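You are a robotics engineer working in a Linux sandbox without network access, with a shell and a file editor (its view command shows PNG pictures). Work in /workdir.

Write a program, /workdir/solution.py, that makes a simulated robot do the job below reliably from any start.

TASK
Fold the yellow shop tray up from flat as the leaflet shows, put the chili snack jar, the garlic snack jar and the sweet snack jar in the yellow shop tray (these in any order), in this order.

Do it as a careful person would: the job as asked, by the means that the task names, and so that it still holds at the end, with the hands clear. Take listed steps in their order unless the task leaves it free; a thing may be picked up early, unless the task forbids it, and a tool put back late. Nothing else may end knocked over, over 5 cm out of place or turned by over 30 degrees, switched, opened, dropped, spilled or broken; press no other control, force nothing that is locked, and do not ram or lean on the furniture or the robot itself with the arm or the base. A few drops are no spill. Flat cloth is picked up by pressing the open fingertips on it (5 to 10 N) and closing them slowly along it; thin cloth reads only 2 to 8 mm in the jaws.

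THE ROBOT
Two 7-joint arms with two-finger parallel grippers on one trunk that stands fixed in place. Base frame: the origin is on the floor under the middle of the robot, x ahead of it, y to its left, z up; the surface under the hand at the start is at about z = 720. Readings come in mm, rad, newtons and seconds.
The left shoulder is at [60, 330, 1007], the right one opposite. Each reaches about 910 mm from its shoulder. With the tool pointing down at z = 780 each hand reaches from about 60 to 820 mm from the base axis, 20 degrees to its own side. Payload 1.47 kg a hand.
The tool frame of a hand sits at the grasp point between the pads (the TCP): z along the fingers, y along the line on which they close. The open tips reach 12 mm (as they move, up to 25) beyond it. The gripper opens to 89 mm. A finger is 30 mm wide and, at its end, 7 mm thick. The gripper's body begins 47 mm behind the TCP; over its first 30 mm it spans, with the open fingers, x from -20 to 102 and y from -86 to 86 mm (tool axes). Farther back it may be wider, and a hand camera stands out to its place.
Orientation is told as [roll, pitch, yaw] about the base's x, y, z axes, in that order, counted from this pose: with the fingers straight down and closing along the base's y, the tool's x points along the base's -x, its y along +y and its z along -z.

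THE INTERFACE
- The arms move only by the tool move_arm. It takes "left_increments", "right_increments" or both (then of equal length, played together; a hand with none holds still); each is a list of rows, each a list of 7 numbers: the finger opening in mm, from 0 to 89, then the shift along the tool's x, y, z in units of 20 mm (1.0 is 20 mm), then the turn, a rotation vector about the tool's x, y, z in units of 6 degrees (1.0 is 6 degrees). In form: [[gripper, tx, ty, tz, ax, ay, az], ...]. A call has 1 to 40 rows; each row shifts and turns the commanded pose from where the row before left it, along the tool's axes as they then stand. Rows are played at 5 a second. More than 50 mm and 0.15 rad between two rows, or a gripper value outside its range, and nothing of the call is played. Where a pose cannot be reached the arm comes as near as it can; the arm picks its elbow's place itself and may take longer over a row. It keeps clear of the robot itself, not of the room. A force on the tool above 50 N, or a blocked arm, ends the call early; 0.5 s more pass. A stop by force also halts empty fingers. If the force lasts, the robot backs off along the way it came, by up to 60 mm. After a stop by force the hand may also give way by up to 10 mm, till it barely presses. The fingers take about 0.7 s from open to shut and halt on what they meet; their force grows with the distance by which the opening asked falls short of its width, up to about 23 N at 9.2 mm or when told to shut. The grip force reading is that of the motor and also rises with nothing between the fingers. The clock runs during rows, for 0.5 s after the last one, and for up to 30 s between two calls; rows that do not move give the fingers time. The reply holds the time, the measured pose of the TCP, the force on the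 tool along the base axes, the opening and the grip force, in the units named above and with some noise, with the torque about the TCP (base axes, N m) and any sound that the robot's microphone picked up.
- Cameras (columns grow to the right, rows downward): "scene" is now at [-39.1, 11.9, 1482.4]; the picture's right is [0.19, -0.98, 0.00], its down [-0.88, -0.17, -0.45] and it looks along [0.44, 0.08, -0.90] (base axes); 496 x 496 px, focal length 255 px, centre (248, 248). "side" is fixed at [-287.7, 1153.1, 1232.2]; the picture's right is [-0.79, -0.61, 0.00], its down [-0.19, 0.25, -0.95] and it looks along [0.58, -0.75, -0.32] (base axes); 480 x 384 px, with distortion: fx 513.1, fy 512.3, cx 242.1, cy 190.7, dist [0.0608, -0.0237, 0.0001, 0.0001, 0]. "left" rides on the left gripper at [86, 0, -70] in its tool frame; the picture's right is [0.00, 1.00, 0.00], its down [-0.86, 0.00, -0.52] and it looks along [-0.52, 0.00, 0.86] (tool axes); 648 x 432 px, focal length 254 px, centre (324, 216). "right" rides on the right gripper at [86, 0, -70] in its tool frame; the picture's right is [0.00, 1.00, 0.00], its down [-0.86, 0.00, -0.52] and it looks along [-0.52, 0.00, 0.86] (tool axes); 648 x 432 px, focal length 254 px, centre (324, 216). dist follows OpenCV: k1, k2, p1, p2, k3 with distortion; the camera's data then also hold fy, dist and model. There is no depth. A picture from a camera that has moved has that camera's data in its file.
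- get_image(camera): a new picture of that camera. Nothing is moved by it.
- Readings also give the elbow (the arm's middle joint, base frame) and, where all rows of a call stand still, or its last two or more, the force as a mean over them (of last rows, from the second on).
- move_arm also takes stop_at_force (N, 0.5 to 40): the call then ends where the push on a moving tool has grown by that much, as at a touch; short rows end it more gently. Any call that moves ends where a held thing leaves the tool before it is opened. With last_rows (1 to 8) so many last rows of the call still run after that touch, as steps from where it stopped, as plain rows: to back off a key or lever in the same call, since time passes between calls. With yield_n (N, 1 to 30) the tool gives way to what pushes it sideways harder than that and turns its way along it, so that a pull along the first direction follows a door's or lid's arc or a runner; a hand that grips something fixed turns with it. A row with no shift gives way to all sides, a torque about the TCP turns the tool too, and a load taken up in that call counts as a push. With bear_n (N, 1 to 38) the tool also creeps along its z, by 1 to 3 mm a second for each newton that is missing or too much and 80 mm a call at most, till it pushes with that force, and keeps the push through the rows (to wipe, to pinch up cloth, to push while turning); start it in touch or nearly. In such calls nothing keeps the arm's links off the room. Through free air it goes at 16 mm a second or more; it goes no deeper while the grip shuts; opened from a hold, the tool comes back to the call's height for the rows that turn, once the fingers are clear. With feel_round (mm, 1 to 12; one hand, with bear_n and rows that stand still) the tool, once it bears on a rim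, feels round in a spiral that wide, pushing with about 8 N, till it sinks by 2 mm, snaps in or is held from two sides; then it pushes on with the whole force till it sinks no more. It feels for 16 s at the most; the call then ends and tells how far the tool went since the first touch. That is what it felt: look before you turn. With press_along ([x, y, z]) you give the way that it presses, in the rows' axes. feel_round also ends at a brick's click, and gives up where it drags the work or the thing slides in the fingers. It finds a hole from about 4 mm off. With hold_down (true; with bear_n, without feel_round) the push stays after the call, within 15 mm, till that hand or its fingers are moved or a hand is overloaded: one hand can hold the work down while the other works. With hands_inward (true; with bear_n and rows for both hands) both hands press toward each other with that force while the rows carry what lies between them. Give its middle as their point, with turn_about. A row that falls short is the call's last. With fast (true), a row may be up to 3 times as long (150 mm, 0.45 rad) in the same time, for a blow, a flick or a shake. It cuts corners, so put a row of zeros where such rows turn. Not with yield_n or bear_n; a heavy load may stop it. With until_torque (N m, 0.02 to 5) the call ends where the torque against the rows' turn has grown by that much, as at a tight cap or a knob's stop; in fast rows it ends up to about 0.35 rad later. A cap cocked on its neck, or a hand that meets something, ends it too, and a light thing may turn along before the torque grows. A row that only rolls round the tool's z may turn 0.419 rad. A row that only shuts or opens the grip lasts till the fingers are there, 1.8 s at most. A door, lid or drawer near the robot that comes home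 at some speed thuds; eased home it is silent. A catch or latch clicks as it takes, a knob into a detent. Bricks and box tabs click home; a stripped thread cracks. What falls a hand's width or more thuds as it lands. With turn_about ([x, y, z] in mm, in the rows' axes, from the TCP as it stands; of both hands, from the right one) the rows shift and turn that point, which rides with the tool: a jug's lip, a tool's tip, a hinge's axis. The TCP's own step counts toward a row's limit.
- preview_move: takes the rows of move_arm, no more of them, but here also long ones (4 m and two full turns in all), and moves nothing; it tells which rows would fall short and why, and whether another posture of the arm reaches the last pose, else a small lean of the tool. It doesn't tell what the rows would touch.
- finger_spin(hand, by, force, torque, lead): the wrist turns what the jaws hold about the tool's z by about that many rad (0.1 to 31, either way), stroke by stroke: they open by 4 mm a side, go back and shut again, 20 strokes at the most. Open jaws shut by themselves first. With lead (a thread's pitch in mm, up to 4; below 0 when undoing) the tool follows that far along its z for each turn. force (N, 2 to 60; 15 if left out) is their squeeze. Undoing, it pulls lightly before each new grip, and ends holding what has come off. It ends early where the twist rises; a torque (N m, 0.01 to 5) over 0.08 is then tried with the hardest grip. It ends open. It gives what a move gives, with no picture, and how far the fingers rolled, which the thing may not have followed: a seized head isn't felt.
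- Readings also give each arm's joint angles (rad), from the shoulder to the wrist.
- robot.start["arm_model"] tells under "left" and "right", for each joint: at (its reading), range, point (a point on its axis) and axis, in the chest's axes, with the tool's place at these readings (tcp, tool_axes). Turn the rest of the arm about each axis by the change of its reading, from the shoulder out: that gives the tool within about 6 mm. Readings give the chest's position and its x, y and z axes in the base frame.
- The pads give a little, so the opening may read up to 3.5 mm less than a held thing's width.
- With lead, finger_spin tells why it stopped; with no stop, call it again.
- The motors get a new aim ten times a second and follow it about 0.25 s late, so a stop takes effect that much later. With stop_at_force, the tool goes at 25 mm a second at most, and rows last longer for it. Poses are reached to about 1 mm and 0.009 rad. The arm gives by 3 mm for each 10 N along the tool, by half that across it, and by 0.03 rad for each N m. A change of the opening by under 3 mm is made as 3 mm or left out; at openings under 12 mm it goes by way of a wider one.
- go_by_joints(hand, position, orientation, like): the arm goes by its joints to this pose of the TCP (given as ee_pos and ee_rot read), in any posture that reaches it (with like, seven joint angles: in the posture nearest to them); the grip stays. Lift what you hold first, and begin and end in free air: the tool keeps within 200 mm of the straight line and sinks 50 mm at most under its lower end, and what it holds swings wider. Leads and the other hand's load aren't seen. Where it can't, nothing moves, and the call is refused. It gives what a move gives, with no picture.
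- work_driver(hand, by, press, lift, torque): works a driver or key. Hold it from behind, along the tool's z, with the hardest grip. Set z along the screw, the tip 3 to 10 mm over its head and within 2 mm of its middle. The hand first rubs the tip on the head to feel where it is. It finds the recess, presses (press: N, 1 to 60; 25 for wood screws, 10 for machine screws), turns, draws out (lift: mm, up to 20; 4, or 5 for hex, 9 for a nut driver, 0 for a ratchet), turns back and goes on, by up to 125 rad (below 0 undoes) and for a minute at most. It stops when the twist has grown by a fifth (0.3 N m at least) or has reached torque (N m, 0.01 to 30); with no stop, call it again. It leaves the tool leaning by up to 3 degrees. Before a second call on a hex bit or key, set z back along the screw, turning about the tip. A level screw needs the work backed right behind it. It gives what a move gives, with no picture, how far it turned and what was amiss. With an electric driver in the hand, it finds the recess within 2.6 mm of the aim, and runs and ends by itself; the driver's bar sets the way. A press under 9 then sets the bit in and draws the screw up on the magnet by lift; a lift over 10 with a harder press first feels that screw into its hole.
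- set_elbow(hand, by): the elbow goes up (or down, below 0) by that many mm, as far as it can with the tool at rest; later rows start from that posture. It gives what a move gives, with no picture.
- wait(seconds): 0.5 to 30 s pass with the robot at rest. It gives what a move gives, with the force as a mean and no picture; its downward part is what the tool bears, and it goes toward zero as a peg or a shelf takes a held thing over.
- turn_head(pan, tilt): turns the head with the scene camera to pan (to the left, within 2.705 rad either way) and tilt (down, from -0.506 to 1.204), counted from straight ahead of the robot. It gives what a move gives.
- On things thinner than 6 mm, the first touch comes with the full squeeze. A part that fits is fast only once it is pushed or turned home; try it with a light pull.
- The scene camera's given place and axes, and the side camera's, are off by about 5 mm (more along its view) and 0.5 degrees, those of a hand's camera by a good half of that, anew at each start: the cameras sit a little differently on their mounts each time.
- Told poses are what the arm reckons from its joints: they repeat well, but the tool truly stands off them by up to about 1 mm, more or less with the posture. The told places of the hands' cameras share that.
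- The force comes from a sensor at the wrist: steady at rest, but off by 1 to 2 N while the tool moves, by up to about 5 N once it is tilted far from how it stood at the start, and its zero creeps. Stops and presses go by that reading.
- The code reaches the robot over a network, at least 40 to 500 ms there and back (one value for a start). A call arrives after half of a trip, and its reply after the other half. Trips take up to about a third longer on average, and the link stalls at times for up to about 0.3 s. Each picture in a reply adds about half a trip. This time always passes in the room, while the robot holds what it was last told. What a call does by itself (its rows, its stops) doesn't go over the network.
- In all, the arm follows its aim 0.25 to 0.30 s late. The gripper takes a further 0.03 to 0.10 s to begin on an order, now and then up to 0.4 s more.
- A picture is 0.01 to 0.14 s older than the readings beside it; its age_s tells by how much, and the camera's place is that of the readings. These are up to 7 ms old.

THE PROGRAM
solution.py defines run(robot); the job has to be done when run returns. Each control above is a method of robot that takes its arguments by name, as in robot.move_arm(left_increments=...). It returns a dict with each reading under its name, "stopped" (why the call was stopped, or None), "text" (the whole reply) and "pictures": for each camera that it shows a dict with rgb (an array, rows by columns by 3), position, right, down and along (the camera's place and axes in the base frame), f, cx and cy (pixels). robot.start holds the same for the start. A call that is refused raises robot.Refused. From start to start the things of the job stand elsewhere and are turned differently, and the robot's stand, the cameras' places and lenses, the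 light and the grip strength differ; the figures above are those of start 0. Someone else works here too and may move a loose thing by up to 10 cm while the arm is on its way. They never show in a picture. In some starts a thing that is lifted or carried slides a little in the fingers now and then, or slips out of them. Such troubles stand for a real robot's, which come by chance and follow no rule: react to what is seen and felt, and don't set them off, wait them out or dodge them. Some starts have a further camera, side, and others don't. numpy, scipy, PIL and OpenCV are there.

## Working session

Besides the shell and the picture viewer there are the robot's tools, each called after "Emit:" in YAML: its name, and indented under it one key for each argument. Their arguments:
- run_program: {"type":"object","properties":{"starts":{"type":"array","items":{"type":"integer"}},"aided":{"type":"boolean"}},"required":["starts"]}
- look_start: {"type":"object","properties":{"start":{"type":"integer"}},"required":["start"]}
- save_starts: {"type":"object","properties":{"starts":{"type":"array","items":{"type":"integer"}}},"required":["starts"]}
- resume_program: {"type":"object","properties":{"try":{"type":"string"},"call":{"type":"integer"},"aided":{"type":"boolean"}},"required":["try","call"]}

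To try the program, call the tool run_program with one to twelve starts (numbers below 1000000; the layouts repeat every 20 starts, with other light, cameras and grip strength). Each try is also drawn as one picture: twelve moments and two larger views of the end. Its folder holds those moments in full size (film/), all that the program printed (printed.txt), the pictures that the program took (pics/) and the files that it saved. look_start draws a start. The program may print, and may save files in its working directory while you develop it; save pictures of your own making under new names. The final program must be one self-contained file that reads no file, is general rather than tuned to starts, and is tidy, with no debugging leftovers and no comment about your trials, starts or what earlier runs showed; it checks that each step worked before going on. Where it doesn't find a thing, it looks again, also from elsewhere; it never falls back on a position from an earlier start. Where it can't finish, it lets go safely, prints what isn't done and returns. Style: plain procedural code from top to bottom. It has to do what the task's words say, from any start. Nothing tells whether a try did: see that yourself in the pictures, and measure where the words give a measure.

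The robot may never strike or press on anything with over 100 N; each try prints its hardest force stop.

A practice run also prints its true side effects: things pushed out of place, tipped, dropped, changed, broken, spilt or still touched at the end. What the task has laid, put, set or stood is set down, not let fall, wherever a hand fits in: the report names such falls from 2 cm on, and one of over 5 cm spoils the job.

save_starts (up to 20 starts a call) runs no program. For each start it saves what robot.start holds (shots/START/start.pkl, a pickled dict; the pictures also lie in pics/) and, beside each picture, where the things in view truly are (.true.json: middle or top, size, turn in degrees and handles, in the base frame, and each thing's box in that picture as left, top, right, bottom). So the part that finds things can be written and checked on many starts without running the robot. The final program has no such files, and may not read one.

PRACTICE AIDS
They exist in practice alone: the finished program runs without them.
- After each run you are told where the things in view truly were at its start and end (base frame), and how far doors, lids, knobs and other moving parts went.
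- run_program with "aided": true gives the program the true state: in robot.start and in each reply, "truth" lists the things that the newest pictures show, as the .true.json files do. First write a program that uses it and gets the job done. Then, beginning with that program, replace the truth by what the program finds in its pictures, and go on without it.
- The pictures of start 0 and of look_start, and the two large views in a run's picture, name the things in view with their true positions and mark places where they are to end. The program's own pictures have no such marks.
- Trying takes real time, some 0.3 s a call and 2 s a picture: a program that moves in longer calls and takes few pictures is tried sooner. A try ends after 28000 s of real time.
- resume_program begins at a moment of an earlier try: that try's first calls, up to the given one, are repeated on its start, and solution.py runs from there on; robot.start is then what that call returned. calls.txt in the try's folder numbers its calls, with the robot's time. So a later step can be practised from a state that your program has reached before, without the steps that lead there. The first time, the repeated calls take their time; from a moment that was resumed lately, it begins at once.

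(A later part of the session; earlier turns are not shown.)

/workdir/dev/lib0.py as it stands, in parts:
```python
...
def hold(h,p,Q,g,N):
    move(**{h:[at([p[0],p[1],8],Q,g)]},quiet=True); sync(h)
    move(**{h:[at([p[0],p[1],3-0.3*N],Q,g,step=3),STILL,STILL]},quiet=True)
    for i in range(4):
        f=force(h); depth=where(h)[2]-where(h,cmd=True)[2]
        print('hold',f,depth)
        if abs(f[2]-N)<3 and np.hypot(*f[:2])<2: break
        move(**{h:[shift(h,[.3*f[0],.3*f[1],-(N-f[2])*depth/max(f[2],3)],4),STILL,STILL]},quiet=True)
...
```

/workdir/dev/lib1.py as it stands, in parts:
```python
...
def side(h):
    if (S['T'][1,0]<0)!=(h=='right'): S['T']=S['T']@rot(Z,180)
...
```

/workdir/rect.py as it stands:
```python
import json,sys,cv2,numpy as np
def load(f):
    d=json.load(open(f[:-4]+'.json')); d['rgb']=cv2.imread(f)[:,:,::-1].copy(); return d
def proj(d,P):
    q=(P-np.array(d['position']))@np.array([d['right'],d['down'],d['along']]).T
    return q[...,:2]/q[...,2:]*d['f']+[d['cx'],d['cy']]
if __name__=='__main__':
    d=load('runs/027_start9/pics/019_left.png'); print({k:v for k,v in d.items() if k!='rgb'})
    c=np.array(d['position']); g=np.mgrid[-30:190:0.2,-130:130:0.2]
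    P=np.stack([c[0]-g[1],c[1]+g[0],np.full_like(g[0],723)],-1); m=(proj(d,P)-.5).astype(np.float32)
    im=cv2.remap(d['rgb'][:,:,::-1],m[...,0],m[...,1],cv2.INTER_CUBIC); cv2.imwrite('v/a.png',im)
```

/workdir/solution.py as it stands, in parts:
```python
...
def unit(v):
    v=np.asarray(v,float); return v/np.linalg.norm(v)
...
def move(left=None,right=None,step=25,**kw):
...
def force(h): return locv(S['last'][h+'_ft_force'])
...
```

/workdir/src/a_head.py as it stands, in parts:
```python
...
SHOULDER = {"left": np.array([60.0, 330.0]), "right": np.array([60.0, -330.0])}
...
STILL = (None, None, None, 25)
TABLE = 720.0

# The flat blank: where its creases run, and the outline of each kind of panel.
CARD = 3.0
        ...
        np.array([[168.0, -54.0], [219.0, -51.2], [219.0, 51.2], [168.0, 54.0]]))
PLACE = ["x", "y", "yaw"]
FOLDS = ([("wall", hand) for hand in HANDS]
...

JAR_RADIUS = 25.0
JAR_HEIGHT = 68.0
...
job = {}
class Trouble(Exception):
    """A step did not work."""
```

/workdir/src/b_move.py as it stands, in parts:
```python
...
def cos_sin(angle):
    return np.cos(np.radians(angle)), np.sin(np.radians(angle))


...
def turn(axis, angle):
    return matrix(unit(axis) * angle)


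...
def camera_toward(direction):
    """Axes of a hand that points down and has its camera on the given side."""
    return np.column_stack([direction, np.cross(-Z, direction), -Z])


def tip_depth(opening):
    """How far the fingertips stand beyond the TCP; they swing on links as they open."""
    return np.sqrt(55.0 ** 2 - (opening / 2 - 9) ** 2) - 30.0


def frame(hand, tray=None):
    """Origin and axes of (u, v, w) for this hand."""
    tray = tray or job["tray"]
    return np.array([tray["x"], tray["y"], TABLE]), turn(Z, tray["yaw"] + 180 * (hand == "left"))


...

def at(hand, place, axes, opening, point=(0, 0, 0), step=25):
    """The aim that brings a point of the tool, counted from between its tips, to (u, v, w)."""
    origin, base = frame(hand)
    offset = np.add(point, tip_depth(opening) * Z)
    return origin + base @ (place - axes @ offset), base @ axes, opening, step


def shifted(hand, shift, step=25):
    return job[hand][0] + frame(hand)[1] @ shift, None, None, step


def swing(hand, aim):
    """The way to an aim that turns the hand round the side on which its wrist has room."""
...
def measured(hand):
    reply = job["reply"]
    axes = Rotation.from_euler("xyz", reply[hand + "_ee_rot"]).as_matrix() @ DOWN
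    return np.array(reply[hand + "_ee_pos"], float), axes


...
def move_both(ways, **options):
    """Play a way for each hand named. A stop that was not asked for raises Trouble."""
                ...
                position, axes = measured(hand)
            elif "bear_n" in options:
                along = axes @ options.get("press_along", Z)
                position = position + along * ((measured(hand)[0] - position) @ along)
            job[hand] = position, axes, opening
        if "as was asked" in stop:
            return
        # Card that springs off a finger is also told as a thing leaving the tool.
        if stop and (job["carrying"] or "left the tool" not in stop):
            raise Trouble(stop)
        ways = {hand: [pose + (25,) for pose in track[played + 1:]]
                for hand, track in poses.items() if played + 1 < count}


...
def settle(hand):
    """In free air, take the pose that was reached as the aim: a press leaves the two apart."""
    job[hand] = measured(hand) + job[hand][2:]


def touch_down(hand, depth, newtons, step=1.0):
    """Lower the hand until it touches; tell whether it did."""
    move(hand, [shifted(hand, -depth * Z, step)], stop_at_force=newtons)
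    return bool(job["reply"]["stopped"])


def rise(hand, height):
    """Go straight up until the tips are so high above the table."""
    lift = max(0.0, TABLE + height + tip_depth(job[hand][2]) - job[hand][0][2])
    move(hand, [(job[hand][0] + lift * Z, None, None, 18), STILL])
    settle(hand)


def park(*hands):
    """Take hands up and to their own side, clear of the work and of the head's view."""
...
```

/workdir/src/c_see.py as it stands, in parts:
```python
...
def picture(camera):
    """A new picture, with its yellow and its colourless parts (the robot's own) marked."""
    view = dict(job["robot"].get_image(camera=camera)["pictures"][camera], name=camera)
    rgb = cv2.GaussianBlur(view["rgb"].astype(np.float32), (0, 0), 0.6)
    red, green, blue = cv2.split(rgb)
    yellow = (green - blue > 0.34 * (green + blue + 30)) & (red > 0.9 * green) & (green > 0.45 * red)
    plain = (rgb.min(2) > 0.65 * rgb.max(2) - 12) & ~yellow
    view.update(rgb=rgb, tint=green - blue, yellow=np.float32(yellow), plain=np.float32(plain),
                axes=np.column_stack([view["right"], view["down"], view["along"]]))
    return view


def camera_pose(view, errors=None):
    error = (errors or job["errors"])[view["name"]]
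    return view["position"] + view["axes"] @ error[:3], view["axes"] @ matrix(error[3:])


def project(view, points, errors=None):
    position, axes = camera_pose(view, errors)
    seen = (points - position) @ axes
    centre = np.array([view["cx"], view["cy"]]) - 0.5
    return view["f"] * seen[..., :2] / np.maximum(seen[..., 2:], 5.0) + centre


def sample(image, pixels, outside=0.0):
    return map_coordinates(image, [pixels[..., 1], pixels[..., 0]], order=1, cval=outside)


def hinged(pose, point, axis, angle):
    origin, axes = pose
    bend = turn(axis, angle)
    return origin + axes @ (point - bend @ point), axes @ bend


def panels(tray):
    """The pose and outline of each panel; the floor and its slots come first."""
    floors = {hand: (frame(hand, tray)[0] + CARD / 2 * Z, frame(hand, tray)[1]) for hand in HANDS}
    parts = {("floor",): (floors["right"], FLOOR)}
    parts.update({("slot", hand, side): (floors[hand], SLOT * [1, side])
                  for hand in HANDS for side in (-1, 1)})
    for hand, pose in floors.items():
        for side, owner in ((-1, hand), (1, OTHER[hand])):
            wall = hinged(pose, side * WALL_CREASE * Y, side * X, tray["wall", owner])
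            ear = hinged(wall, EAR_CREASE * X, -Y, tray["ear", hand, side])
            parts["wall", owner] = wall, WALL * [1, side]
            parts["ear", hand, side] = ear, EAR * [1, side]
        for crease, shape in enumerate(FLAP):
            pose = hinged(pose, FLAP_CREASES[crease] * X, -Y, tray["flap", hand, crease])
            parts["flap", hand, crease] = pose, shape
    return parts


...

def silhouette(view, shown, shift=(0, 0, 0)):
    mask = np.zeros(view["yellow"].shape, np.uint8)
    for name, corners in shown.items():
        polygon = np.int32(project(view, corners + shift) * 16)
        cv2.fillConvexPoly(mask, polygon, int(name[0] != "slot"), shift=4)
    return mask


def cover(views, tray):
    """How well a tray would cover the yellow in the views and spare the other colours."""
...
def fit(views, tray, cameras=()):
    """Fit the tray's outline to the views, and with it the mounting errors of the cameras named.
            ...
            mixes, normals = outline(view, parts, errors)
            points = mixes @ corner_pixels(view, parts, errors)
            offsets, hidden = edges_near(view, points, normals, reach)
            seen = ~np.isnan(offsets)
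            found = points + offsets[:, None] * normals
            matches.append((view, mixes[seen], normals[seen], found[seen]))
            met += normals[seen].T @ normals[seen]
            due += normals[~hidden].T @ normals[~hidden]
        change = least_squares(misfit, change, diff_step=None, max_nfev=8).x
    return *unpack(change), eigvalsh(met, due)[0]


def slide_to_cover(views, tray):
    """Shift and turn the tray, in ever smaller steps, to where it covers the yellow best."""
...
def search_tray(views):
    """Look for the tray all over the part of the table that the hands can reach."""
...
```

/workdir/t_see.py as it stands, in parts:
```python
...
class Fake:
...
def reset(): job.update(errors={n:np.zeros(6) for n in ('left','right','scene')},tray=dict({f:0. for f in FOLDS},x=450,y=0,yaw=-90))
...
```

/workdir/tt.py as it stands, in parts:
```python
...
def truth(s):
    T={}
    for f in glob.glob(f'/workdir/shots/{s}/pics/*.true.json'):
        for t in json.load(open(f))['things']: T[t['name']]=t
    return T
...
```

```bash
cd /workdir && python - <<'EOF'
import re
p='src/a_head.py'; s=open(p).read()
s=s.replace('PLACE = [','TAB = np.array([[219.0, 18.5], [222.0, 20.5], [222.0, 38.5], [219.0, 40.5]])\nPLACE = [')
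s=s.replace('JAR_RADIUS = 25.0','JARS = ("chili", "garlic", "sweet")\nJAR_RADIUS = 25.0')
s=s.replace('TABLE = 720.0','TABLE = 720.0\nREACH = 700.0\nHEAD_POSES = ((0.1, 1.0), (-0.3, 0.95), (0.5, 0.95))')
open(p,'w').write(s)
p='src/b_move.py'; s=open(p).read()
s=s.replace('''def at(hand, place, axes, opening, point=(0, 0, 0), step=25):
    """The aim that brings a point of the tool, counted from between its tips, to (u, v, w)."""
    origin, base = frame(hand)
    offset = np.add(point, tip_depth(opening) * Z)
    return origin + base @ (place - axes @ offset), base @ axes, opening, step
''','''def aim_for(hand, position, axes, opening, point=(0, 0, 0), step=25):
    """The aim that brings a point of the tool, counted from between its tips, to a position.

    At the end of its reach the hand leans outward.
    """
    outward = position[:2] - SHOULDER[hand]
    lean = np.clip((np.linalg.norm(outward) - REACH) / 4.4, 0, 25)
    axes = turn([outward[1], -outward[0], 0], lean) @ axes
    return position - axes @ np.add(point, tip_depth(opening) * Z), axes, opening, step


def at(hand, place, axes, opening, point=(0, 0, 0), step=25):
    """The same for a place and axes in (u, v, w)."""
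    origin, base = frame(hand)
    return aim_for(hand, origin + base @ place, base @ axes, opening, point, step)
''')
s=s.replace('''        if stop and (job["carrying"] or "left the tool" not in stop):
            raise Trouble(stop)
''','''        if stop and "left the tool" not in stop:
            raise Trouble(stop)
        if job["carrier"] and reply[job["carrier"] + "_width"] < JAR_RADIUS:
            raise Trouble("the jar is not in the fingers")
''')
open(p,'w').write(s)
p='src/c_see.py'; s=open(p).read()
s=s.replace('''            parts["flap", hand, crease] = pose, shape
''','''            parts["flap", hand, crease] = pose, shape
        parts.update({("tab", hand, side): (pose, TAB * [1, side]) for side in (-1, 1)})
''').replace(', diff_step=None','').replace('shown, shift=(0, 0, 0))','shown)').replace('corners + shift','corners')
s+='''def head_picture(pan, tilt):
    job["robot"].turn_head(pan=pan, tilt=tilt)
    job["robot"].wait(seconds=0.5)
    return picture("scene")


def look(*cameras, fold=None):
    """Find the tray anew, and how far a fold stands; tell by how many mm it lay off."""
    before = tray = job["tray"]
    views = job["views"] = [picture(camera) for camera in cameras]
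    if fold:
        tray = max(({**tray, fold: angle} for angle in range(0, 112, 4)), key=lambda t: cover(views, t))
    tray, _, share = fit(views, tray)
    for pan, tilt in HEAD_POSES:
        if share < 0.55:
            tray, _, share = search_tray(views + [head_picture(pan, tilt)])
    if share < 0.45:
        raise Trouble("the tray is not to be seen in the shape it should have")
    job["tray"] = tray
    return np.linalg.norm([(tray[key] - before[key]) * size for key, size in zip(PLACE, (1, 1, 2))])


def hover(ways, *cameras):
    """Go to aims over the tray, given by ways(), until a look shows it where they expect it."""
    for _ in range(5):
        move_both({hand: way + [STILL] for hand, way in ways().items()})
        if look(*cameras) < 6:
            return
    raise Trouble("the tray does not stay in one place")


def ear_angle(view, hand, side):
    """How far an ear is folded in, from its cut top edge: a dark line across the yellow."""
    angles, darkness = np.arange(40, 141, 2), []
    for angle in angles:
        (origin, axes), shape = panels({**job["tray"], ("ear", hand, side): angle})["ear", hand, side]
        edge = np.vstack([np.linspace(shape[5], shape[4], 16)[8:], np.linspace(shape[4], shape[3], 16)])
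        tints = [sample(view["tint"], project(view, origin + edge @ axes[:, :2].T + off * axes[:, 2]))
                 for off in (-3.5, -0.7, 0.7, 3.5)]
        beside, line = np.minimum(tints[0], tints[3]), np.maximum(tints[1], tints[2])
        darkness.append(np.mean((beside - line) / (abs(beside) + abs(line) + 10)))
    return angles[np.argmax(darkness)] if max(darkness) > 0.1 else 0


def table_front(view):
    """The x at which the colour that lies round the tray ends, on the robot's side."""
    tray = job["tray"]
    xs, ys = np.meshgrid(np.arange(tray["x"], 100, -3), np.arange(-250, 330, 6) + tray["y"], indexing="ij")
    pixels = project(view, np.dstack([xs, ys, np.full_like(xs, TABLE)]))
    colour = np.dstack([sample(view["rgb"][..., k], pixels) + 5 for k in range(3)])
    colour /= colour.sum(2, keepdims=True)
    bare = sample(view["yellow"], pixels[:40]) == 0
    share = (np.linalg.norm(colour - np.median(colour[:40][bare], axis=0), axis=2) < 0.15).mean(1)
    beyond = np.flatnonzero(share[35:] < 0.3)
    return xs[35 + beyond[0] if len(beyond) else -1, 0]


def lid_scores(view, name, centres, margin):
    """For each centre, how clearly an evenly coloured round lid of this jar lies there."""
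    away = centres - camera_pose(view)[0]
    # The lid's side shows toward the camera, so only the far part of its rim is sharp.
    bearings = np.arctan2(away[:, 1], away[:, 0])[:, None] + np.radians(np.arange(-105, 255, 15))
    spokes = np.dstack([np.cos(bearings), np.sin(bearings), np.zeros_like(bearings)])

    def ring(radius):
        pixels = project(view, centres[:, None] + radius * spokes)
        return np.dstack([sample(view["rgb"][..., k], pixels, np.nan) for k in range(3)])

    core, inner, outer = ring(10)[:, ::4], ring(JAR_RADIUS - margin), ring(JAR_RADIUS + margin)
    red, green, blue = core.mean(1).T
    coloured = {"chili": (red > 2 * green) & (red > 2 * blue) & (red > 70),
                "garlic": (blue > 0.7 * red) & (green > 0.85 * blue) & (red > 0.85 * green) & (red > 110),
                "sweet": (green > 1.25 * red) & (green > 1.25 * blue) & (green > 45)}[name]
    contrast = np.sort(np.linalg.norm(inner - outer, axis=2)[:, :15], axis=1)[:, 1:]
    uneven = np.linalg.norm(np.hstack([core, inner]) - core.mean(1, keepdims=True), axis=2).mean(1)
    return np.nan_to_num(coloured * np.exp(np.log(contrast + 1).mean(1)) / (uneven + 6))


def find_lid(view, name, around, span):
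    """The middle of this jar's lid, if the view shows it upright within span of a place."""
    best = np.append(around[:2], TABLE + CARD + JAR_HEIGHT)
    blur = 1.6 * np.linalg.norm(best - view["position"]) / view["f"]
    for step, extent in ((4.0, span), (0.75, 6)):
        steps = np.arange(-extent, extent + 0.1, step)
        centres = best + np.dstack(np.meshgrid(steps, steps, 0.0)).reshape(-1, 3)
        scores = lid_scores(view, name, centres, max(step, blur, 2))
        best = centres[scores.argmax()]
    job["score"] = scores.max()
    return best if scores.max() > 2.2 else None


'''
open(p,'w').write(s)
EOF
cat > t_lid.py <<'EOF'
from t_see import *
for s in range(20):
    reset(); d=pickle.load(open(f'shots/{s}/start.pkl','rb')); job['robot']=Fake(d['pictures']); T=truth(s); t0=time.time()
    v=picture('scene'); job['tray']=search_tray([v])[0]; print(s,'edge %.0f'%(table_front(v)-T['garlic snack jar']['centre'][0]),end=' ')
    for c in ('scene','right','left'):
        v=picture(c); print('|',end=' ')
        for n in JARS:
            p=find_lid(v,n,np.array([470,-140]),260); print('(%.1f)'%job['score'] if p is None else '%.1f:%.0f'%(job['score'],np.linalg.norm(p[:2]-T[n+' snack jar']['centre'][:2])),end=' ')
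    print('%.0fs'%(time.time()-t0))
EOF
python t_lid.py
```

```text
0 edge -210 | 6.6:13 18.9:11 5.3:15 | 5.7:3 14.8:4 (0.0) | 2.4:96 (2.0) (0.0) 3s
1 edge -189 | 5.3:15 9.5:17 3.9:12 | 6.1:5 5.5:4 2.3:3 | 5.2:2 8.8:4 7.5:3 3s
2 edge -209 | 5.5:330 6.1:15 4.9:12 | 5.1:5 10.1:4 3.9:2 | 2.9:7 20.2:6 9.0:5 3s
3 edge -200 | 5.6:6 19.3:1 5.1:1 | 3.9:3 13.0:3 3.6:2 | (1.7) 2.6:323 (0.0) 3s
4 edge -189 | 6.0:10 18.8:12 4.3:9 | 4.7:9 15.9:8 3.4:8 | 6.5:6 25.7:5 (0.3) 3s
5 edge -185 | 6.4:18 16.7:19 5.1:13 | 4.3:5 10.6:4 2.7:4 | 7.1:6 22.5:3 13.9:4 3s
6 edge -205 | 6.2:8 24.5:9 4.5:9 | 4.4:2 19.3:2 (0.0) | 5.5:10 31.3:9 8.9:10 3s
7 edge -202 | 6.0:4 19.0:5 4.2:2 | 5.0:4 13.8:5 2.7:3 | 5.1:7 21.8:7 11.1:5 3s
8 edge -214 | 6.3:6 19.6:8 6.2:9 | 5.0:2 13.8:2 4.4:3 | 7.0:5 (1.0) (0.0) 3s
9 edge -200 | 8.6:4 17.7:2 5.1:2 | 3.8:2 7.5:2 (2.0) | 5.9:3 22.9:4 10.8:4 3s
10 edge -197 | 7.2:12 19.8:10 4.4:7 | 5.4:1 17.2:1 3.4:2 | (1.3) (1.4) (0.0) 3s
11 edge -207 | 6.9:1 19.1:3 5.7:3 | 3.4:2 11.3:1 (0.0) | (1.4) 5.2:412 (0.0) 3s
12 edge -203 | 7.7:436 20.8:10 4.3:7 | 5.0:6 12.1:5 (0.0) | 6.1:6 19.3:5 (0.0) 3s
13 edge -203 | 5.9:5 16.8:4 3.2:7 | 4.9:1 14.0:2 (2.2) | 2.3:262 (1.3) (0.0) 3s
14 edge -210 | 7.7:3 16.6:3 5.0:2 | 4.8:2 11.9:3 (0.0) | 5.0:8 15.1:5 9.4:5 3s
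15 edge -206 | 6.0:14 23.0:14 5.3:12 | 7.2:5 7.6:3 3.8:4 | 6.3:8 15.9:6 (0.0) 3s
16 edge -208 | 6.8:5 21.3:4 5.3:2 | 4.7:1 9.4:3 (2.1) | 7.5:5 2.9:223 (0.0) 3s
17 edge -194 | 6.0:5 17.7:4 4.4:4 | 4.7:2 13.9:2 3.9:3 | 2.5:132 2.2:260 (0.0) 3s
18 edge -201 | 5.9:12 20.0:14 5.8:13 | 3.3:7 8.2:6 (0.0) | (1.7) 2.2:410 (0.0) 3s
19 edge -207 | 7.2:3 20.4:5 5.2:2 | 5.8:7 14.9:6 3.8:5 | 10.5:12 (1.6) (0.0) 3s
```

```bash
cd /workdir && python - <<'EOF'
p='src/c_see.py'; s=open(p).read()
a=s.index('def lid_scores'); b=s.index('def find_lid')
s=s[:a]+'''def lid_scores(view, name, centres, margin):
    """For each centre, how clearly this jar's round lid lies there, over its tan contents."""
    away = centres - camera_pose(view)[0]
    bearings = np.arctan2(away[:, 1], away[:, 0])[:, None] + np.radians(np.arange(-105, 255, 15))
    spokes = np.dstack([np.cos(bearings), np.sin(bearings), np.zeros_like(bearings)])
    core = colours(view, centres[:, None] + 10 * spokes[:, ::4])
    inner = colours(view, centres[:, None] + (JAR_RADIUS - margin) * spokes)
    # The lid's side shows toward the camera, so only the far part of its rim is sharp.
    outer = colours(view, centres[:, None] + (JAR_RADIUS + margin) * spokes[:, :15])
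    foot = colours(view, centres[:, None] + 20 * spokes[:, 15:] - (JAR_HEIGHT - 8) * Z)
    contrast = np.sort(np.linalg.norm(inner[:, :15] - outer, axis=2), axis=1)[:, 1:]
    lid = np.hstack([core, inner])
    uneven = np.linalg.norm(lid - lid.mean(1, keepdims=True), axis=2).mean(1)
    likely = (has_colour(lid, name).mean(1) > 0.7) & (has_colour(foot, "contents").mean(1) > 0.3)
    score = np.exp(np.log(contrast + 1).mean(1)) / (uneven + 0.1 * np.linalg.norm(lid.mean(1), axis=1) + 1)
    return np.nan_to_num(likely * score)


'''+s[b:]
s=s.replace('''def hinged(''','''def colours(view, points):
    pixels = project(view, points)
    return np.stack([sample(channel, pixels, np.nan) for channel in cv2.split(view["rgb"])], axis=-1)


def has_colour(rgb, name):
    """Where the colour is that of the card, of a jar's lid, or of what the jars hold."""
    red, green, blue = np.moveaxis(rgb, -1, 0)
    if name == "card":
        return (green - blue > 0.34 * (green + blue + 30)) & (red > 0.9 * green) & (green > 0.45 * red)
    if name == "chili":
        return (red > 1.9 * green) & (red > 1.9 * blue) & (red > 60)
    if name == "garlic":
        return (rgb.min(-1) > 0.68 * rgb.max(-1)) & (red > 95)
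    if name == "sweet":
        return (green > 1.15 * red) & (green > 1.2 * blue) & (green > 40)
    return (green > 1.2 * blue) & (green > 0.45 * red) & (red > 1.1 * green)


def hinged(''')
s=s.replace('''    red, green, blue = cv2.split(rgb)
    yellow = (green - blue > 0.34 * (green + blue + 30)) & (red > 0.9 * green) & (green > 0.45 * red)
''','''    yellow = has_colour(rgb, "card")
''').replace('tint=green - blue, yellow=np.float32(yellow), plain=np.float32(plain),\n                axes','tint=rgb[..., 1] - rgb[..., 2], yellow=np.float32(yellow),\n                plain=np.float32(plain), axes')
s=s.replace('''    pixels = project(view, np.dstack([xs, ys, np.full_like(xs, TABLE)]))
    colour = np.dstack([sample(view["rgb"][..., k], pixels) + 5 for k in range(3)])
    colour /= colour.sum(2, keepdims=True)
    bare = sample(view["yellow"], pixels[:40]) == 0
    share = (np.linalg.norm(colour - np.median(colour[:40][bare], axis=0), axis=2) < 0.15).mean(1)
''','''    rgb = colours(view, np.dstack([xs, ys, np.full_like(xs, TABLE)]))
    card = has_colour(rgb, "card")
    hue = (rgb + 5) / (rgb + 5).sum(2, keepdims=True)
    table = np.nanmedian(hue[:40][~card[:40]], axis=0)
    share = (card | (np.linalg.norm(hue - table, axis=2) < 0.15)).mean(1)
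''').replace('> 2.2 else','> 1.2 else')
open(p,'w').write(s)
EOF
python t_lid.py
```

```text
0 edge -210 | 3.7:13 4.7:13 3.2:14 | 2.9:3 3.4:4 (0.0) | 1.4:136 (0.6) (0.0) 3s
1 edge -189 | 3.4:14 3.7:17 2.5:13 | 3.3:5 2.7:4 (0.0) | 3.2:2 4.4:4 4.8:3 3s
2 edge -212 | 3.9:94 2.7:15 3.0:12 | (1.2) 3.1:4 1.8:1 | 2.1:7 5.9:6 4.6:5 3s
3 edge -200 | 3.4:6 5.3:1 3.3:1 | 2.5:3 2.5:5 1.7:4 | 1.3:241 (0.0) (0.0) 3s
4 edge -189 | 4.0:10 4.8:11 2.9:9 | 3.0:9 3.0:8 (1.2) | 3.5:6 6.9:5 (0.2) 3s
5 edge -185 | 4.2:18 5.1:17 2.8:13 | 2.7:5 3.5:4 (0.0) | 3.6:6 6.4:5 5.7:4 3s
6 edge -205 | 4.0:9 5.4:8 2.9:9 | 2.4:2 4.4:2 (0.0) | 3.3:10 6.7:9 4.8:9 3s
7 edge -202 | 4.1:3 4.6:6 2.8:2 | 3.4:4 4.1:5 2.3:3 | 3.2:6 6.2:5 5.4:5 3s
8 edge -214 | 4.0:7 5.3:8 4.5:9 | 3.1:2 3.3:3 3.6:3 | 3.7:5 (0.5) (0.0) 3s
9 edge -200 | 5.4:3 4.8:3 3.1:2 | 2.6:2 3.1:2 1.8:2 | 3.4:4 6.1:4 5.6:4 3s
10 edge -197 | 4.6:11 4.9:12 2.9:7 | 3.2:1 2.4:3 1.2:2 | 1.9:266 (0.4) (0.0) 3s
11 edge -207 | 4.0:1 5.1:2 3.2:2 | 2.1:2 (1.1) (0.0) | (1.1) (0.8) (0.0) 3s
12 edge -203 | 4.1:10 5.5:10 3.0:6 | 2.8:6 (0.9) (0.0) | 3.5:6 6.6:5 (0.0) 3s
13 edge -203 | 3.9:5 4.4:4 2.4:7 | 3.0:1 1.6:4 (0.6) | 1.3:180 (0.4) (0.0) 3s
14 edge -210 | 5.0:2 4.6:2 3.1:1 | 2.6:2 4.1:3 (0.0) | 2.9:8 4.9:7 4.9:6 3s
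15 edge -206 | 3.7:15 5.5:13 3.5:12 | 3.7:5 3.0:4 (0.0) | 3.1:8 5.5:5 (0.0) 3s
16 edge -208 | 4.1:5 4.9:3 3.0:1 | 3.1:1 3.3:3 (1.0) | 3.4:5 (0.4) (0.0) 3s
17 edge -194 | 3.7:5 4.6:4 3.1:4 | 2.9:2 2.6:1 (0.9) | 2.0:132 (0.4) (0.0) 3s
18 edge -201 | 3.6:12 5.4:15 3.3:14 | 2.0:7 (0.9) (0.0) | 1.4:300 (1.1) (0.0) 3s
19 edge -207 | 4.0:5 4.9:4 3.1:2 | 3.8:7 1.3:8 (0.9) | 4.6:12 (0.8) (0.0) 3s
```

```bash
cd /workdir && python - <<'EOF'
p='src/c_see.py'; s=open(p).read()
s=s.replace('''    likely = (has_colour(lid, name).mean(1) > 0.7) & (has_colour(foot, "contents").mean(1) > 0.3)
''','''    from_above = np.linalg.norm(away[:, :2], axis=1) < 0.3 * abs(away[:, 2])
    filled = from_above | (has_colour(foot, "contents").mean(1) > 0.3)
    likely = filled & (has_colour(lid, name).mean(1) > 0.7)
''').replace('(red > 1.9 * green) & (red > 1.9 * blue) & (red > 60)','(red > 1.9 * green) & (green > 0.95 * blue) & (red > 60)').replace('> 1.2 else','> 1.6 else')
open(p,'w').write(s)
EOF
cat > src/d_fold.py <<'EOF'
# ---------------------------------------------------------------- holding the tray

def stand_by(*hands):
    """Bring hands over their own ends of the tray; only there have they room to turn."""
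    aims = {hand: at(hand, (140, -40, 120), camera_toward(-Y), job[hand][2]) for hand in hands}
    move_both({hand: [(aims[hand][0], None, None, 25)] for hand in hands})
    return {hand: swing(hand, aims[hand]) for hand in hands}


def press_direction(hand):
    """Down and a little toward the shoulder, since the arm gives outward under load."""
    return unit(np.append(0.38 * unit(SHOULDER[hand] - job[hand][0][:2]), -1))


def hold(hand, place, opening, newtons):
    """Pin the tray's floor to the table with both fingertips."""
    axes = camera_toward(-Y)
    for _ in range(3):
        hover(lambda: stand_by(*HANDS), *HANDS)
        hover(lambda: {hand: [at(hand, (*place, 110), axes, opening),
                              at(hand, (*place, 70), axes, opening)]}, OTHER[hand])
        move(hand, [at(hand, (*place, 5), axes, opening, step=15), STILL])
        settle(hand)
        free = force(hand)[2]
        move(hand, [STILL] * 9, bear_n=newtons, hold_down=True,
             press_along=(press_direction(hand) @ job[hand][1]).tolist())
        if force(hand)[2] - free > newtons / 2 and tip(hand)[2] < 7 and look(OTHER[hand]) < 8:
            return
        let_up(hand)
    raise Trouble("the tray could not be held down")


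def let_up(hand):
    """Take the load off the fingertips, so that they drag nothing along, and lift them."""
    for _ in range(3):
        push = force(hand)
        if push[2] < 5:
            break
        back = press_direction(hand) @ frame(hand)[1] * (0.42 * push[2] + 1)
        move(hand, [shifted(hand, 0.35 * push * [1, 1, 0] - back, 4)])
    move(hand, [shifted(hand, 5 * Z, 3)])
    rise(hand, 100)


def make_room(x, y, yaw):
    """Slide the blank by its left flap to where both hands can get at it from all sides."""
    hand, axes = "left", camera_toward(-X)
    for _ in range(9):
        hover(lambda: {hand: swing(hand, at(hand, (165, 0, 85), axes, 89))}, hand)
        start = job["tray"]
        missing = np.subtract((x, y, yaw), [start[key] for key in PLACE])
        if np.hypot(*missing[:2]) < 10 and abs(missing[2]) < 3:
            return
        stroke = 1.3 * missing / max(1, np.hypot(*missing[:2]) / 55, abs(missing[2]) / 16)
        move(hand, [at(hand, (165, 0, 5), axes, 89, step=15), STILL])
        settle(hand)
        move(hand, [STILL] * 4, bear_n=10)
        height = job[hand][0][2] - tip_depth(89) - TABLE
        way = []
        for part in np.linspace(0, 1, int(max(np.hypot(*stroke[:2]) / 10, abs(stroke[2]) / 1.5)) + 3):
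            # A move away from the jars comes before the turn that swings a flap toward them.
            done = stroke * [part, min(1, 2 * part) if stroke[1] > 0 else part, part]
            job["tray"] = {**start, **{key: start[key] + by for key, by in zip(PLACE, done)}}
            way.append(at(hand, (165, 0, height), axes, 89))
        move(hand, way + [STILL], bear_n=10)
        rise(hand, 85)
        job["tray"] = slide_to_cover([picture(hand)], job["tray"])
    raise Trouble("the blank could not be slid into the clear")


def calibrate():
    """Learn how the cameras sit on their mounts, from the flat blank seen from several sides."""
    for _ in range(3):
        move_both(stand_by(*HANDS))
        views = []
        for place, side in (((175, 0, 90), -X), ((110, 0, 170), X), ((140, 0, 130), -Y)):
            move_both({hand: swing(hand, at(hand, place, camera_toward(side), 89)) + [STILL] * 2
                       for hand in HANDS})
            views += [picture(hand) for hand in HANDS]
        views.append(picture("scene"))
        tray, errors, share = fit(views, job["tray"], list(job["errors"]))
        if share > 0.75:
            job.update(tray=tray, errors=errors)
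            return
        look(*HANDS)
    raise Trouble("the blank does not look the same from all sides")


# ---------------------------------------------------------------- folding

def get_under(hand, edge, outward, opening, newtons, bite):
    """Wedge the fingers' bevels under an edge that lies on the table, one after the other.

    Gives how much farther out than expected the edge was felt.
    """
    axes, across, half = camera_toward(-abs(outward)), np.cross(outward, Z), opening / 2 + 2
    first, second = [(sign * half * across - 15 * outward) @ axes for sign in (1, -1)]
    axes = turn(across, 1) @ axes
    lead, roll = np.degrees(2 / half), turn(outward, -np.degrees(3.6 / half))
    start = edge + half * across + 7 * outward + 4 * Z
    move(hand, [at(hand, start, turn(Z, -lead) @ axes, opening, first, 20), STILL])
    settle(hand)
    touch_down(hand, 9, 1.5)
    table = tip(hand, first)[2]
    move(hand, [STILL] * 3 + [shifted(hand, 2.5 * Z, 1), STILL], bear_n=newtons,
         press_along=(-frame(hand)[1] @ outward @ job[hand][1]).tolist())
    job[hand] = measured(hand)[:1] + job[hand][1:]
    origin, base = frame(hand)
    felt = (job[hand][0] + job[hand][1] @ (first + tip_depth(opening) * Z) - origin) @ base
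    one = np.append(felt[:2], table + 9.3) - bite * outward
    two = one - roll @ across * 2 * half
    follow = turn(Z, 1.2 * lead)
    move(hand, [at(hand, one, turn(Z, -lead) @ roll @ axes, opening, first, 2),
                at(hand, one, roll @ axes, opening, first, 1.5),
                at(hand, two, follow @ roll @ axes, opening, second, 1.5),
                at(hand, two, follow @ axes, opening, second, 3),
                at(hand, two, axes, opening, second, 2)])
    return (felt - edge) @ outward


def fold_wall(hand, u, pin):
    """Fold this hand's long wall far over and keep it there a while, as it springs back."""
    axes, opening, crease = camera_toward(-Y), 44, ("wall", hand)

    def on_wall(angle):
        cos, sin = cos_sin(angle)
        radius, point = (53, (-15, 0, -8)) if angle <= 70 else (44, (-15, 0, 0))
        place = (u, -(WALL_CREASE + off + radius * cos + 1.5 * sin), 1.5 + radius * sin - 1.5 * cos)
        return at(hand, place, turn(X, np.clip(angle / 2 - 10, 0, 24) - 1) @ axes, opening, point, 6)

    for newtons in (10.5, 12, 9, 13, 11):
        hold(OTHER[hand], pin, 89, 36)
        move(hand, [at(hand, (140, -110, 90), axes, opening), at(hand, (u, -135, 70), axes, opening)])
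        off = 0.0
        if job["tray"][crease] < 12:
            off = get_under(hand, np.array([u, -109.5, 0]), -Y, opening, newtons, 1.5)
        else:
            move(hand, [at(hand, (u, -135, 5), axes, opening, step=15)])
        move(hand, [on_wall(angle) for angle in (15, 20, 25, 30, *np.linspace(40, 135.5, 10))])
        job["robot"].wait(seconds=12)
        move(hand, [on_wall(angle) for angle in np.linspace(135.5, 50, 7)] + [STILL])
        rise(hand, 90)
        let_up(OTHER[hand])
        move_both(stand_by(*HANDS))
        look(*HANDS, fold=crease)
        if job["tray"][crease] > 68:
            return
    raise Trouble("a long wall does not stay up")


def bend_ear(hand, side, farthest):
    """Sweep an ear inward with the shut fingers, well past square, as it springs back."""
    def on_ear(angle, height=None, step=9):
        cos, sin = cos_sin(angle)
        place = (np.array([EAR_CREASE, 60.5 * side, height or np.interp(angle, (90, 130), (18, 13))])
                 + (34 + max(0, angle - 110) / 6) * np.array([cos, -side * sin, 0])
                 + (1.5 + 13 * abs(sin) + 15 * abs(cos)) * np.array([sin, side * cos, 0]))
        return at(hand, place, camera_toward(-Y), 0, step=step)

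    move(hand, [on_ear(-18, 75, 25), STILL, on_ear(-18, step=20)]
         + [on_ear(angle) for angle in np.linspace(0, farthest, 12)] + [STILL] * 10)
    move(hand, [on_ear(angle) for angle in np.linspace(farthest, 65, 5)] + [on_ear(65, 75, 25)])


def fold_ears(hand):
    hold(OTHER[hand], (70, -20), 30, 30)
    sides = (-1, 1)
    for farthest in (164, 170, 176):
        for side in sides:
            bend_ear(hand, side, farthest)
        move(hand, [at(hand, (115, 55, 95), camera_toward(-Y), 0), STILL])
        view = picture(hand)
        job["tray"].update({("ear", hand, side): ear_angle(view, hand, side) for side in (-1, 1)})
        sides = [side for side in (-1, 1) if job["tray"]["ear", hand, side] < 82]
        if not sides:
            return
    if min(job["tray"]["ear", hand, side] for side in sides) < 70:
        raise Trouble("an ear does not stay folded in")


def raise_flap(hand):
    """Lift this hand's end flap off the table so that a finger fits under it."""
    axes, opening, crease = camera_toward(-X), 54, ("flap", hand, 0)

    def on_flap(angle, beyond=0):
        cos, sin = cos_sin(angle)
        radius = 112 + off - min(angle, 30) / 12 + beyond
        place = (108 + radius * cos + 1.5 * sin, 0, 1.5 + radius * sin - 1.5 * cos)
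        return at(hand, place, axes, opening, (15, 0, -7), 8)

    for newtons in (4.5, 6, 3.5, 7):
        move(hand, [at(hand, (200, 0, 110), camera_toward(-Y), opening)])
        move(hand, swing(hand, at(hand, (243, 0, 100), axes, opening)))
        off = 0.0
        if job["tray"][crease] < 6:
            off = get_under(hand, 220 * X, X, opening, newtons, 0.8)
        else:
            move(hand, [at(hand, (243, 0, 5), axes, opening, step=15)])
        move(hand, [on_flap(angle) for angle in (8, 15, 22, 30, 40, 50, 60, 70)] + [STILL] * 5)
        move(hand, [on_flap(angle) for angle in np.linspace(70, 25, 5)]
             + [on_flap(25, 15), at(hand, (250, 0, 130), axes, opening), STILL])
        settle(hand)
        move(hand, swing(hand, at(hand, (190, -30, 130), camera_toward(-Y), 0)) + [STILL])
        look(hand, fold=crease)
        if job["tray"][crease] > 16:
            return
    raise Trouble("an end flap does not come off the table")


def brace(hand):
    """Pull both long walls nearly upright by pressing on the tops of this end's ears.

    The other end rolls over only between walls that lean neither out nor in.
    """
    axes = camera_toward(X)
    move_both(stand_by(hand))
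    hover(lambda: {hand: swing(hand, at(hand, (EAR_CREASE, 0, 100), axes, 89))}, *HANDS)
    move(hand, [at(hand, (EAR_CREASE, 0, 60), axes, 89)]
         + [at(hand, (EAR_CREASE, 0, height), axes, opening, step=1)
            for height, opening in ((54, 89), (53, 85), (52.5, 81), (52, 77), (51.2, 72))] + [STILL] * 3)


def roll_flap(hand):
    """Stand the end wall up, roll it in over the ears and pinch its tabs up to their slots."""
    axes = camera_toward(-Y)

    def inner_finger(u, w, opening, step=8):
        return at(hand, (u + opening / 2, 0, w), axes, opening, step=step)

    def circling(u, w, radius, angles, opening):
        return [inner_finger(u + radius * cos, w + radius * sin, opening)
                for cos, sin in map(cos_sin, angles)]

    low = min(35, 110 * cos_sin(job["tray"]["flap", hand, 0])[1] - 18)
    move(hand, [inner_finger(235, 125, 0, 25), inner_finger(235, low, 0, 20)]
         + circling(128, -6, 102, (28, 35, 45, 55, 65), 0) + circling(121, -5.5, 102, (75, 90), 54)
         + circling(117, 49, 46, (105, 115, 130, 140, 150, 160), 54))
    move(hand, [inner_finger(*stage, 4) for stage in ((64, 52, 54), (68, 38, 48), (72, 26, 40), (72, 14, 40))])
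    move(hand, [inner_finger(*stage, 4) for stage in ((76, 8, 36), (82, 7.5, 29), (87, 7.5, 23))] + [STILL])
    move(hand, [inner_finger(91, 8, 19, 2), inner_finger(95, 8, 15, 2), STILL, STILL])


def lock_flap(hand):
    """Pinch the doubled wall at its foot, then press on its top until the tabs click home."""
    axes, clicks = camera_toward(-Y), job["clicks"]
    for u in (101, 102.5, 99.5):
        move(hand, [at(hand, (104.7, 0, 8.5), axes, job[hand][2], step=12), STILL,
                    (None, None, 0, 25), STILL, (None, None, 30, 25), STILL])
        rise(hand, 75)
        move(hand, [at(hand, (u, 0, 75), axes, 0), STILL, STILL, at(hand, (u, 0, 61), axes, 0, step=8)])
        touch_down(hand, 12, 10, 1.5)
        rise(hand, 75)
        if job["clicks"] > clicks:
            return True
        move(hand, [at(hand, (102, 0, 75), axes, 36), STILL])
    return False


def close_end(hand):
    roll_flap(hand)
    if not lock_flap(hand):
        raise Trouble("the tabs of an end wall do not click in")
    job["tray"].update({fold: 88 for fold in FOLDS if fold[0] == "wall" or fold[1] == hand})


def fold_tray():
    fold_wall("left", -20, (100, -46))
    fold_wall("right", 60, (25, -36))
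    fold_ears("left")
    let_up("right")
    fold_ears("right")
    raise_flap("right")
    let_up("left")
    brace("left")
    close_end("right")
    let_up("left")
    hold("right", (55, -20), 30, 30)
    raise_flap("left")
    close_end("left")
    let_up("right")
    hover(lambda: stand_by(*HANDS), *HANDS)


EOF
cat > src/e_jars.py <<'EOF'
# ---------------------------------------------------------------- the jars

def survey():
    """With the hands aside, find the tray and the jars by the head's camera."""
    park(*HANDS)
    jars, tray_view = {}, None
    for pan, tilt in HEAD_POSES:
        view = head_picture(pan, tilt)
        tray, _, share = search_tray([view])
        if tray_view is None and share > 0.55:
            job["tray"], tray_view = tray, view
        for name in JARS:
            if jars.get(name) is None:
                jars[name] = find_lid(view, name, np.array([480, -100]), 300)
        if tray_view is not None and all(lid is not None for lid in jars.values()):
            job["jars"] = jars
            return tray_view
    raise Trouble("the tray and the three jars are not all to be seen")


def spot(u):
    """Where the lid of a jar is that stands in the tray at u, counted toward the right."""
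    origin, base = frame("right")
    return origin + base @ (u, 2, CARD + JAR_HEIGHT)


def grip_axes(hand, name):
    """Axes for taking a jar, with the fingers and the camera clear of the other jars."""
    def room(axes):
        fingers = job["jars"][name] + np.outer((-45, 45), axes[:, 1])
        return min(85, *(np.linalg.norm(fingers - lid, axis=1).min()
                         for other, lid in job["jars"].items() if other != name))

    base = frame(hand)[1]
    return max((base @ turn(Z, angle) @ camera_toward(-X) for angle in (0, 25, -25, 50, -50, 75, -75)), key=room)


def place_jar(name, u):
    hand = "right"
    far = {h: max(np.linalg.norm(p[:2] - SHOULDER[h]) for p in (spot(u), job["jars"][name])) for h in HANDS}
    if far["right"] > max(REACH, far["left"]):
        hand = "left"
    park(OTHER[hand])
    rise(hand, 120)
    for _ in range(6):
        lid, axes = job["jars"][name], grip_axes(hand, name)
        move(hand, swing(hand, aim_for(hand, lid + 45 * Z, axes, 80)) + [STILL])
        seen = find_lid(picture(hand), name, lid, 130)
        if seen is None:
            raise Trouble("jar not seen")
        job["jars"][name] = seen
        if np.linalg.norm(seen - lid) < 6:
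            break
    move(hand, [aim_for(hand, seen + 20 * Z, axes, 80), aim_for(hand, seen - 34 * Z, axes, 80, step=15), STILL])
    move(hand, [(None, None, 0, 25), STILL])
    width = job["reply"][hand + "_width"]
    point = (tip_depth(width) - tip_depth(0)) * Z
    depth = seen[2] - TABLE - tip(hand, point)[2]
    job["carrier"] = hand
    move(hand, [shifted(hand, 90 * Z, 10)])
    hover(lambda: {hand: swing(hand, aim_for(hand, spot(u) + (90 - depth) * Z, frame(hand)[1] @ camera_toward(-X), 0, point, 18))}, hand)
    touch_down(hand, 70, 4, 5) or touch_down(hand, 30, 3, 1.5)
    job["carrier"] = None
    move(hand, [(None, None, 72, 25), STILL])
    rise(hand, 120)
    job["jars"][name] = spot(u)
    find_lid(picture(hand), name, spot(u), 40)


def run(robot):
    job.update(robot=robot, reply=robot.start, clicks=0, carrier=None,
               errors={camera: np.zeros(6) for camera in (*HANDS, "scene")},
               tray=dict(dict.fromkeys(FOLDS, 0.0), x=450.0, y=0.0, yaw=-90.0))
    for hand in HANDS:
        job[hand] = measured(hand) + (89,)
    view = survey()
    make_room(max(table_front(view) + 143, 370), np.mean([lid[1] for lid in job["jars"].values()]) + 345, -88)
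    calibrate()
    fold_tray()
    names = sorted(JARS, key=lambda name: np.linalg.norm(job["jars"][name][:2] - SHOULDER["left"]))
    for name, u in zip(names, (-59, 0, 59)):
        place_jar(name, u)
    park(*HANDS)
EOF
cat > src/z_aid.py <<'EOF'


# ================= development hooks
import sys, time, pickle, traceback
np.set_printoptions(precision=1, suppress=True, linewidth=220)
NAMES = {'back wall':('wall','left'),'front wall':('wall','right'),'left back ear':('ear','left',-1),'left front ear':('ear','left',1),'right front ear':('ear','right',-1),'right back ear':('ear','right',1)}
for _h in HANDS:
    for _k,_n in enumerate(('outer wall','wall top','inner wall')): NAMES[_h+' '+_n]=('flap',_h,_k)
PIV={'':(0,0),'back wall':(0,56.5),'front wall':(0,-56.5),'left outer wall':(-108.2,0),'right outer wall':(108.2,0)}
D={'T':{},'n':0,'log':[]}
def short(k): return k[0][0]+k[1][0].upper()+(str(k[2]) if len(k)>2 else '')
def balls(p,R,g):
    B=np.array([[0,s*y,z,r] for s in (1,-1) for y,z,r in ((g/2+5,0,18),(38+g*.31,-50,24),(16,-85,40))]+[[0,0,-135,42],[0,0,-190,42],[0,0,-250,45],[84,0,-75,28],[65,0,-125,25]],float)
    return p+B[:,:3]@R.T,B[:,3]
def caller(): return '>'.join(f.name for f in traceback.extract_stack() if f.name in globals() and f.name not in ('run','move','move_both','caller','fold_tray','wrap','picture'))
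class Spy:
    def __init__(s,r): s.r=r; s.start=r.start; s.Refused=r.Refused
    def __getattr__(s,name):
        def call(**k):
            r=getattr(s.r,name)(**k); D['n']+=1; D['t']=r.get('time',D.get('t',0))
            if name=='get_image':
                D['T'].update({t['name']:t for t in r.get('truth',[])}); r['pictures'][k['camera']]['call']=D['n']
            if name=='move_arm':
                D['T']={}; job['reply']=r
                ex=[l[:230] for l in r['text'].split('\n') if not l.startswith(('left_','right_','time','chest','head','stops so far','left joints','right joints')) and 'as much as was asked' not in l]
                (a,p),(b,q)=[balls(*measured(h),r[h+'_width']) for h in HANDS]; m=(np.linalg.norm(a[:,None]-b,axis=2)-p[:,None]-q).min()
                print('   m',D['n'],r['time'],caller(),*['%s %s F%s g%.0f'%(h[0],tip(h),force(h),r[h+'_width']) for h in HANDS if h+'_increments' in k],'CLOSE %.0f'%m if m<8 else '')
                if ex: print('NOTE',D['n'],caller(),ex)
            return r
        return call
def true_place():
    A=[];B=[]
    for n,t in D['T'].items():
        if n.startswith('yellow') and n[17:] in PIV: A.append(PIV[n[17:]]); B.append(t.get('pivot',t['centre'])[:2])
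    if len(A)<2: return None
    A=np.array(A,float);B=np.array(B,float); ang=np.degrees(np.angle((((B-B.mean(0))@[1,1j])*((A-A.mean(0))@[1,-1j])).sum()))
    return np.r_[B.mean(0)-turn(Z,ang)[:2,:2]@A.mean(0),ang]
def wrap(name,after):
    f=globals()[name]
    def g(*a,**k):
        r=f(*a,**k); after(r,*a,**k); return r
    globals()[name]=g
def after_fit(r,views,tray,cameras=()):
    p=true_place(); t=r[0]; e=np.array([t[k] for k in PLACE]); tr={NAMES[n[17:]]:x['now'] for n,x in D['T'].items() if n[17:] in NAMES}
    print('FIT',D['n'],caller(),''.join(v['name'][0] for v in views),'%.2f'%r[2],e,'err %s'%(e-p) if p is not None else '',' '.join('%s %.0f'%(short(k),t[k])+('/%.0f'%tr[k] if k in tr else '') for k in FOLDS if t[k]>3 or tr.get(k,0)>3))
    if len(views)>5: print('CAL',r[1])
    D['log'].append(('fit',[(v['call'],v['name']) for v in views],dict(tray),dict(job['errors']),p,tr))
wrap('fit',after_fit)
def after_ear(r,view,hand,side):
    print('EAR',D['n'],hand,side,r,[x['now'] for n,x in D['T'].items() if NAMES.get(n[17:])==('ear',hand,side)]); D['log'].append(('ear',view['call'],hand,side,dict(job['tray']),dict(job['errors'])))
wrap('ear_angle',after_ear)
def after_lid(r,view,name,around,span):
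    t=D['T'].get(name+' snack jar',{}).get('centre'); print('LID',D['n'],view['name'],name,'%.1f'%job.get('score',0),r,t); D['log'].append(('lid',view['call'],view['name'],name,around,span,dict(job['errors']),t))
wrap('find_lid',after_lid)
for _f in ('fold_wall','fold_ears','raise_flap','brace','close_end','place_jar'):
    def _w(f=globals()[_f],n=_f):
        def g(*a,**k):
            print('STEP',D['n'],D.get('t'),n,a); D['log'].append(('job',D['n'],pickle.dumps({k:v for k,v in job.items() if k not in ('robot','reply','views')}))); return f(*a,**k)
        return g
    globals()[_f]=_w()
real_run=run
def run(robot):
    try: real_run(Spy(robot))
    except Trouble as e: print('TROUBLE',e)
    finally: pickle.dump(D['log'],open('log.pkl','wb'))
    print('.\n'*1800+'END',D['t'],job['clicks'])
EOF
sed -i "s/print('.\\\\n'\*1800+'END'/print('END'/" src/z_aid.py; tail -2 src/z_aid.py
cat src/[a-e]_*.py src/z_aid.py > solution.py; python -c "import solution"
```

```text
    finally: pickle.dump(D['log'],open('log.pkl','wb'))
    print('END',D['t'],job['clicks'])
```

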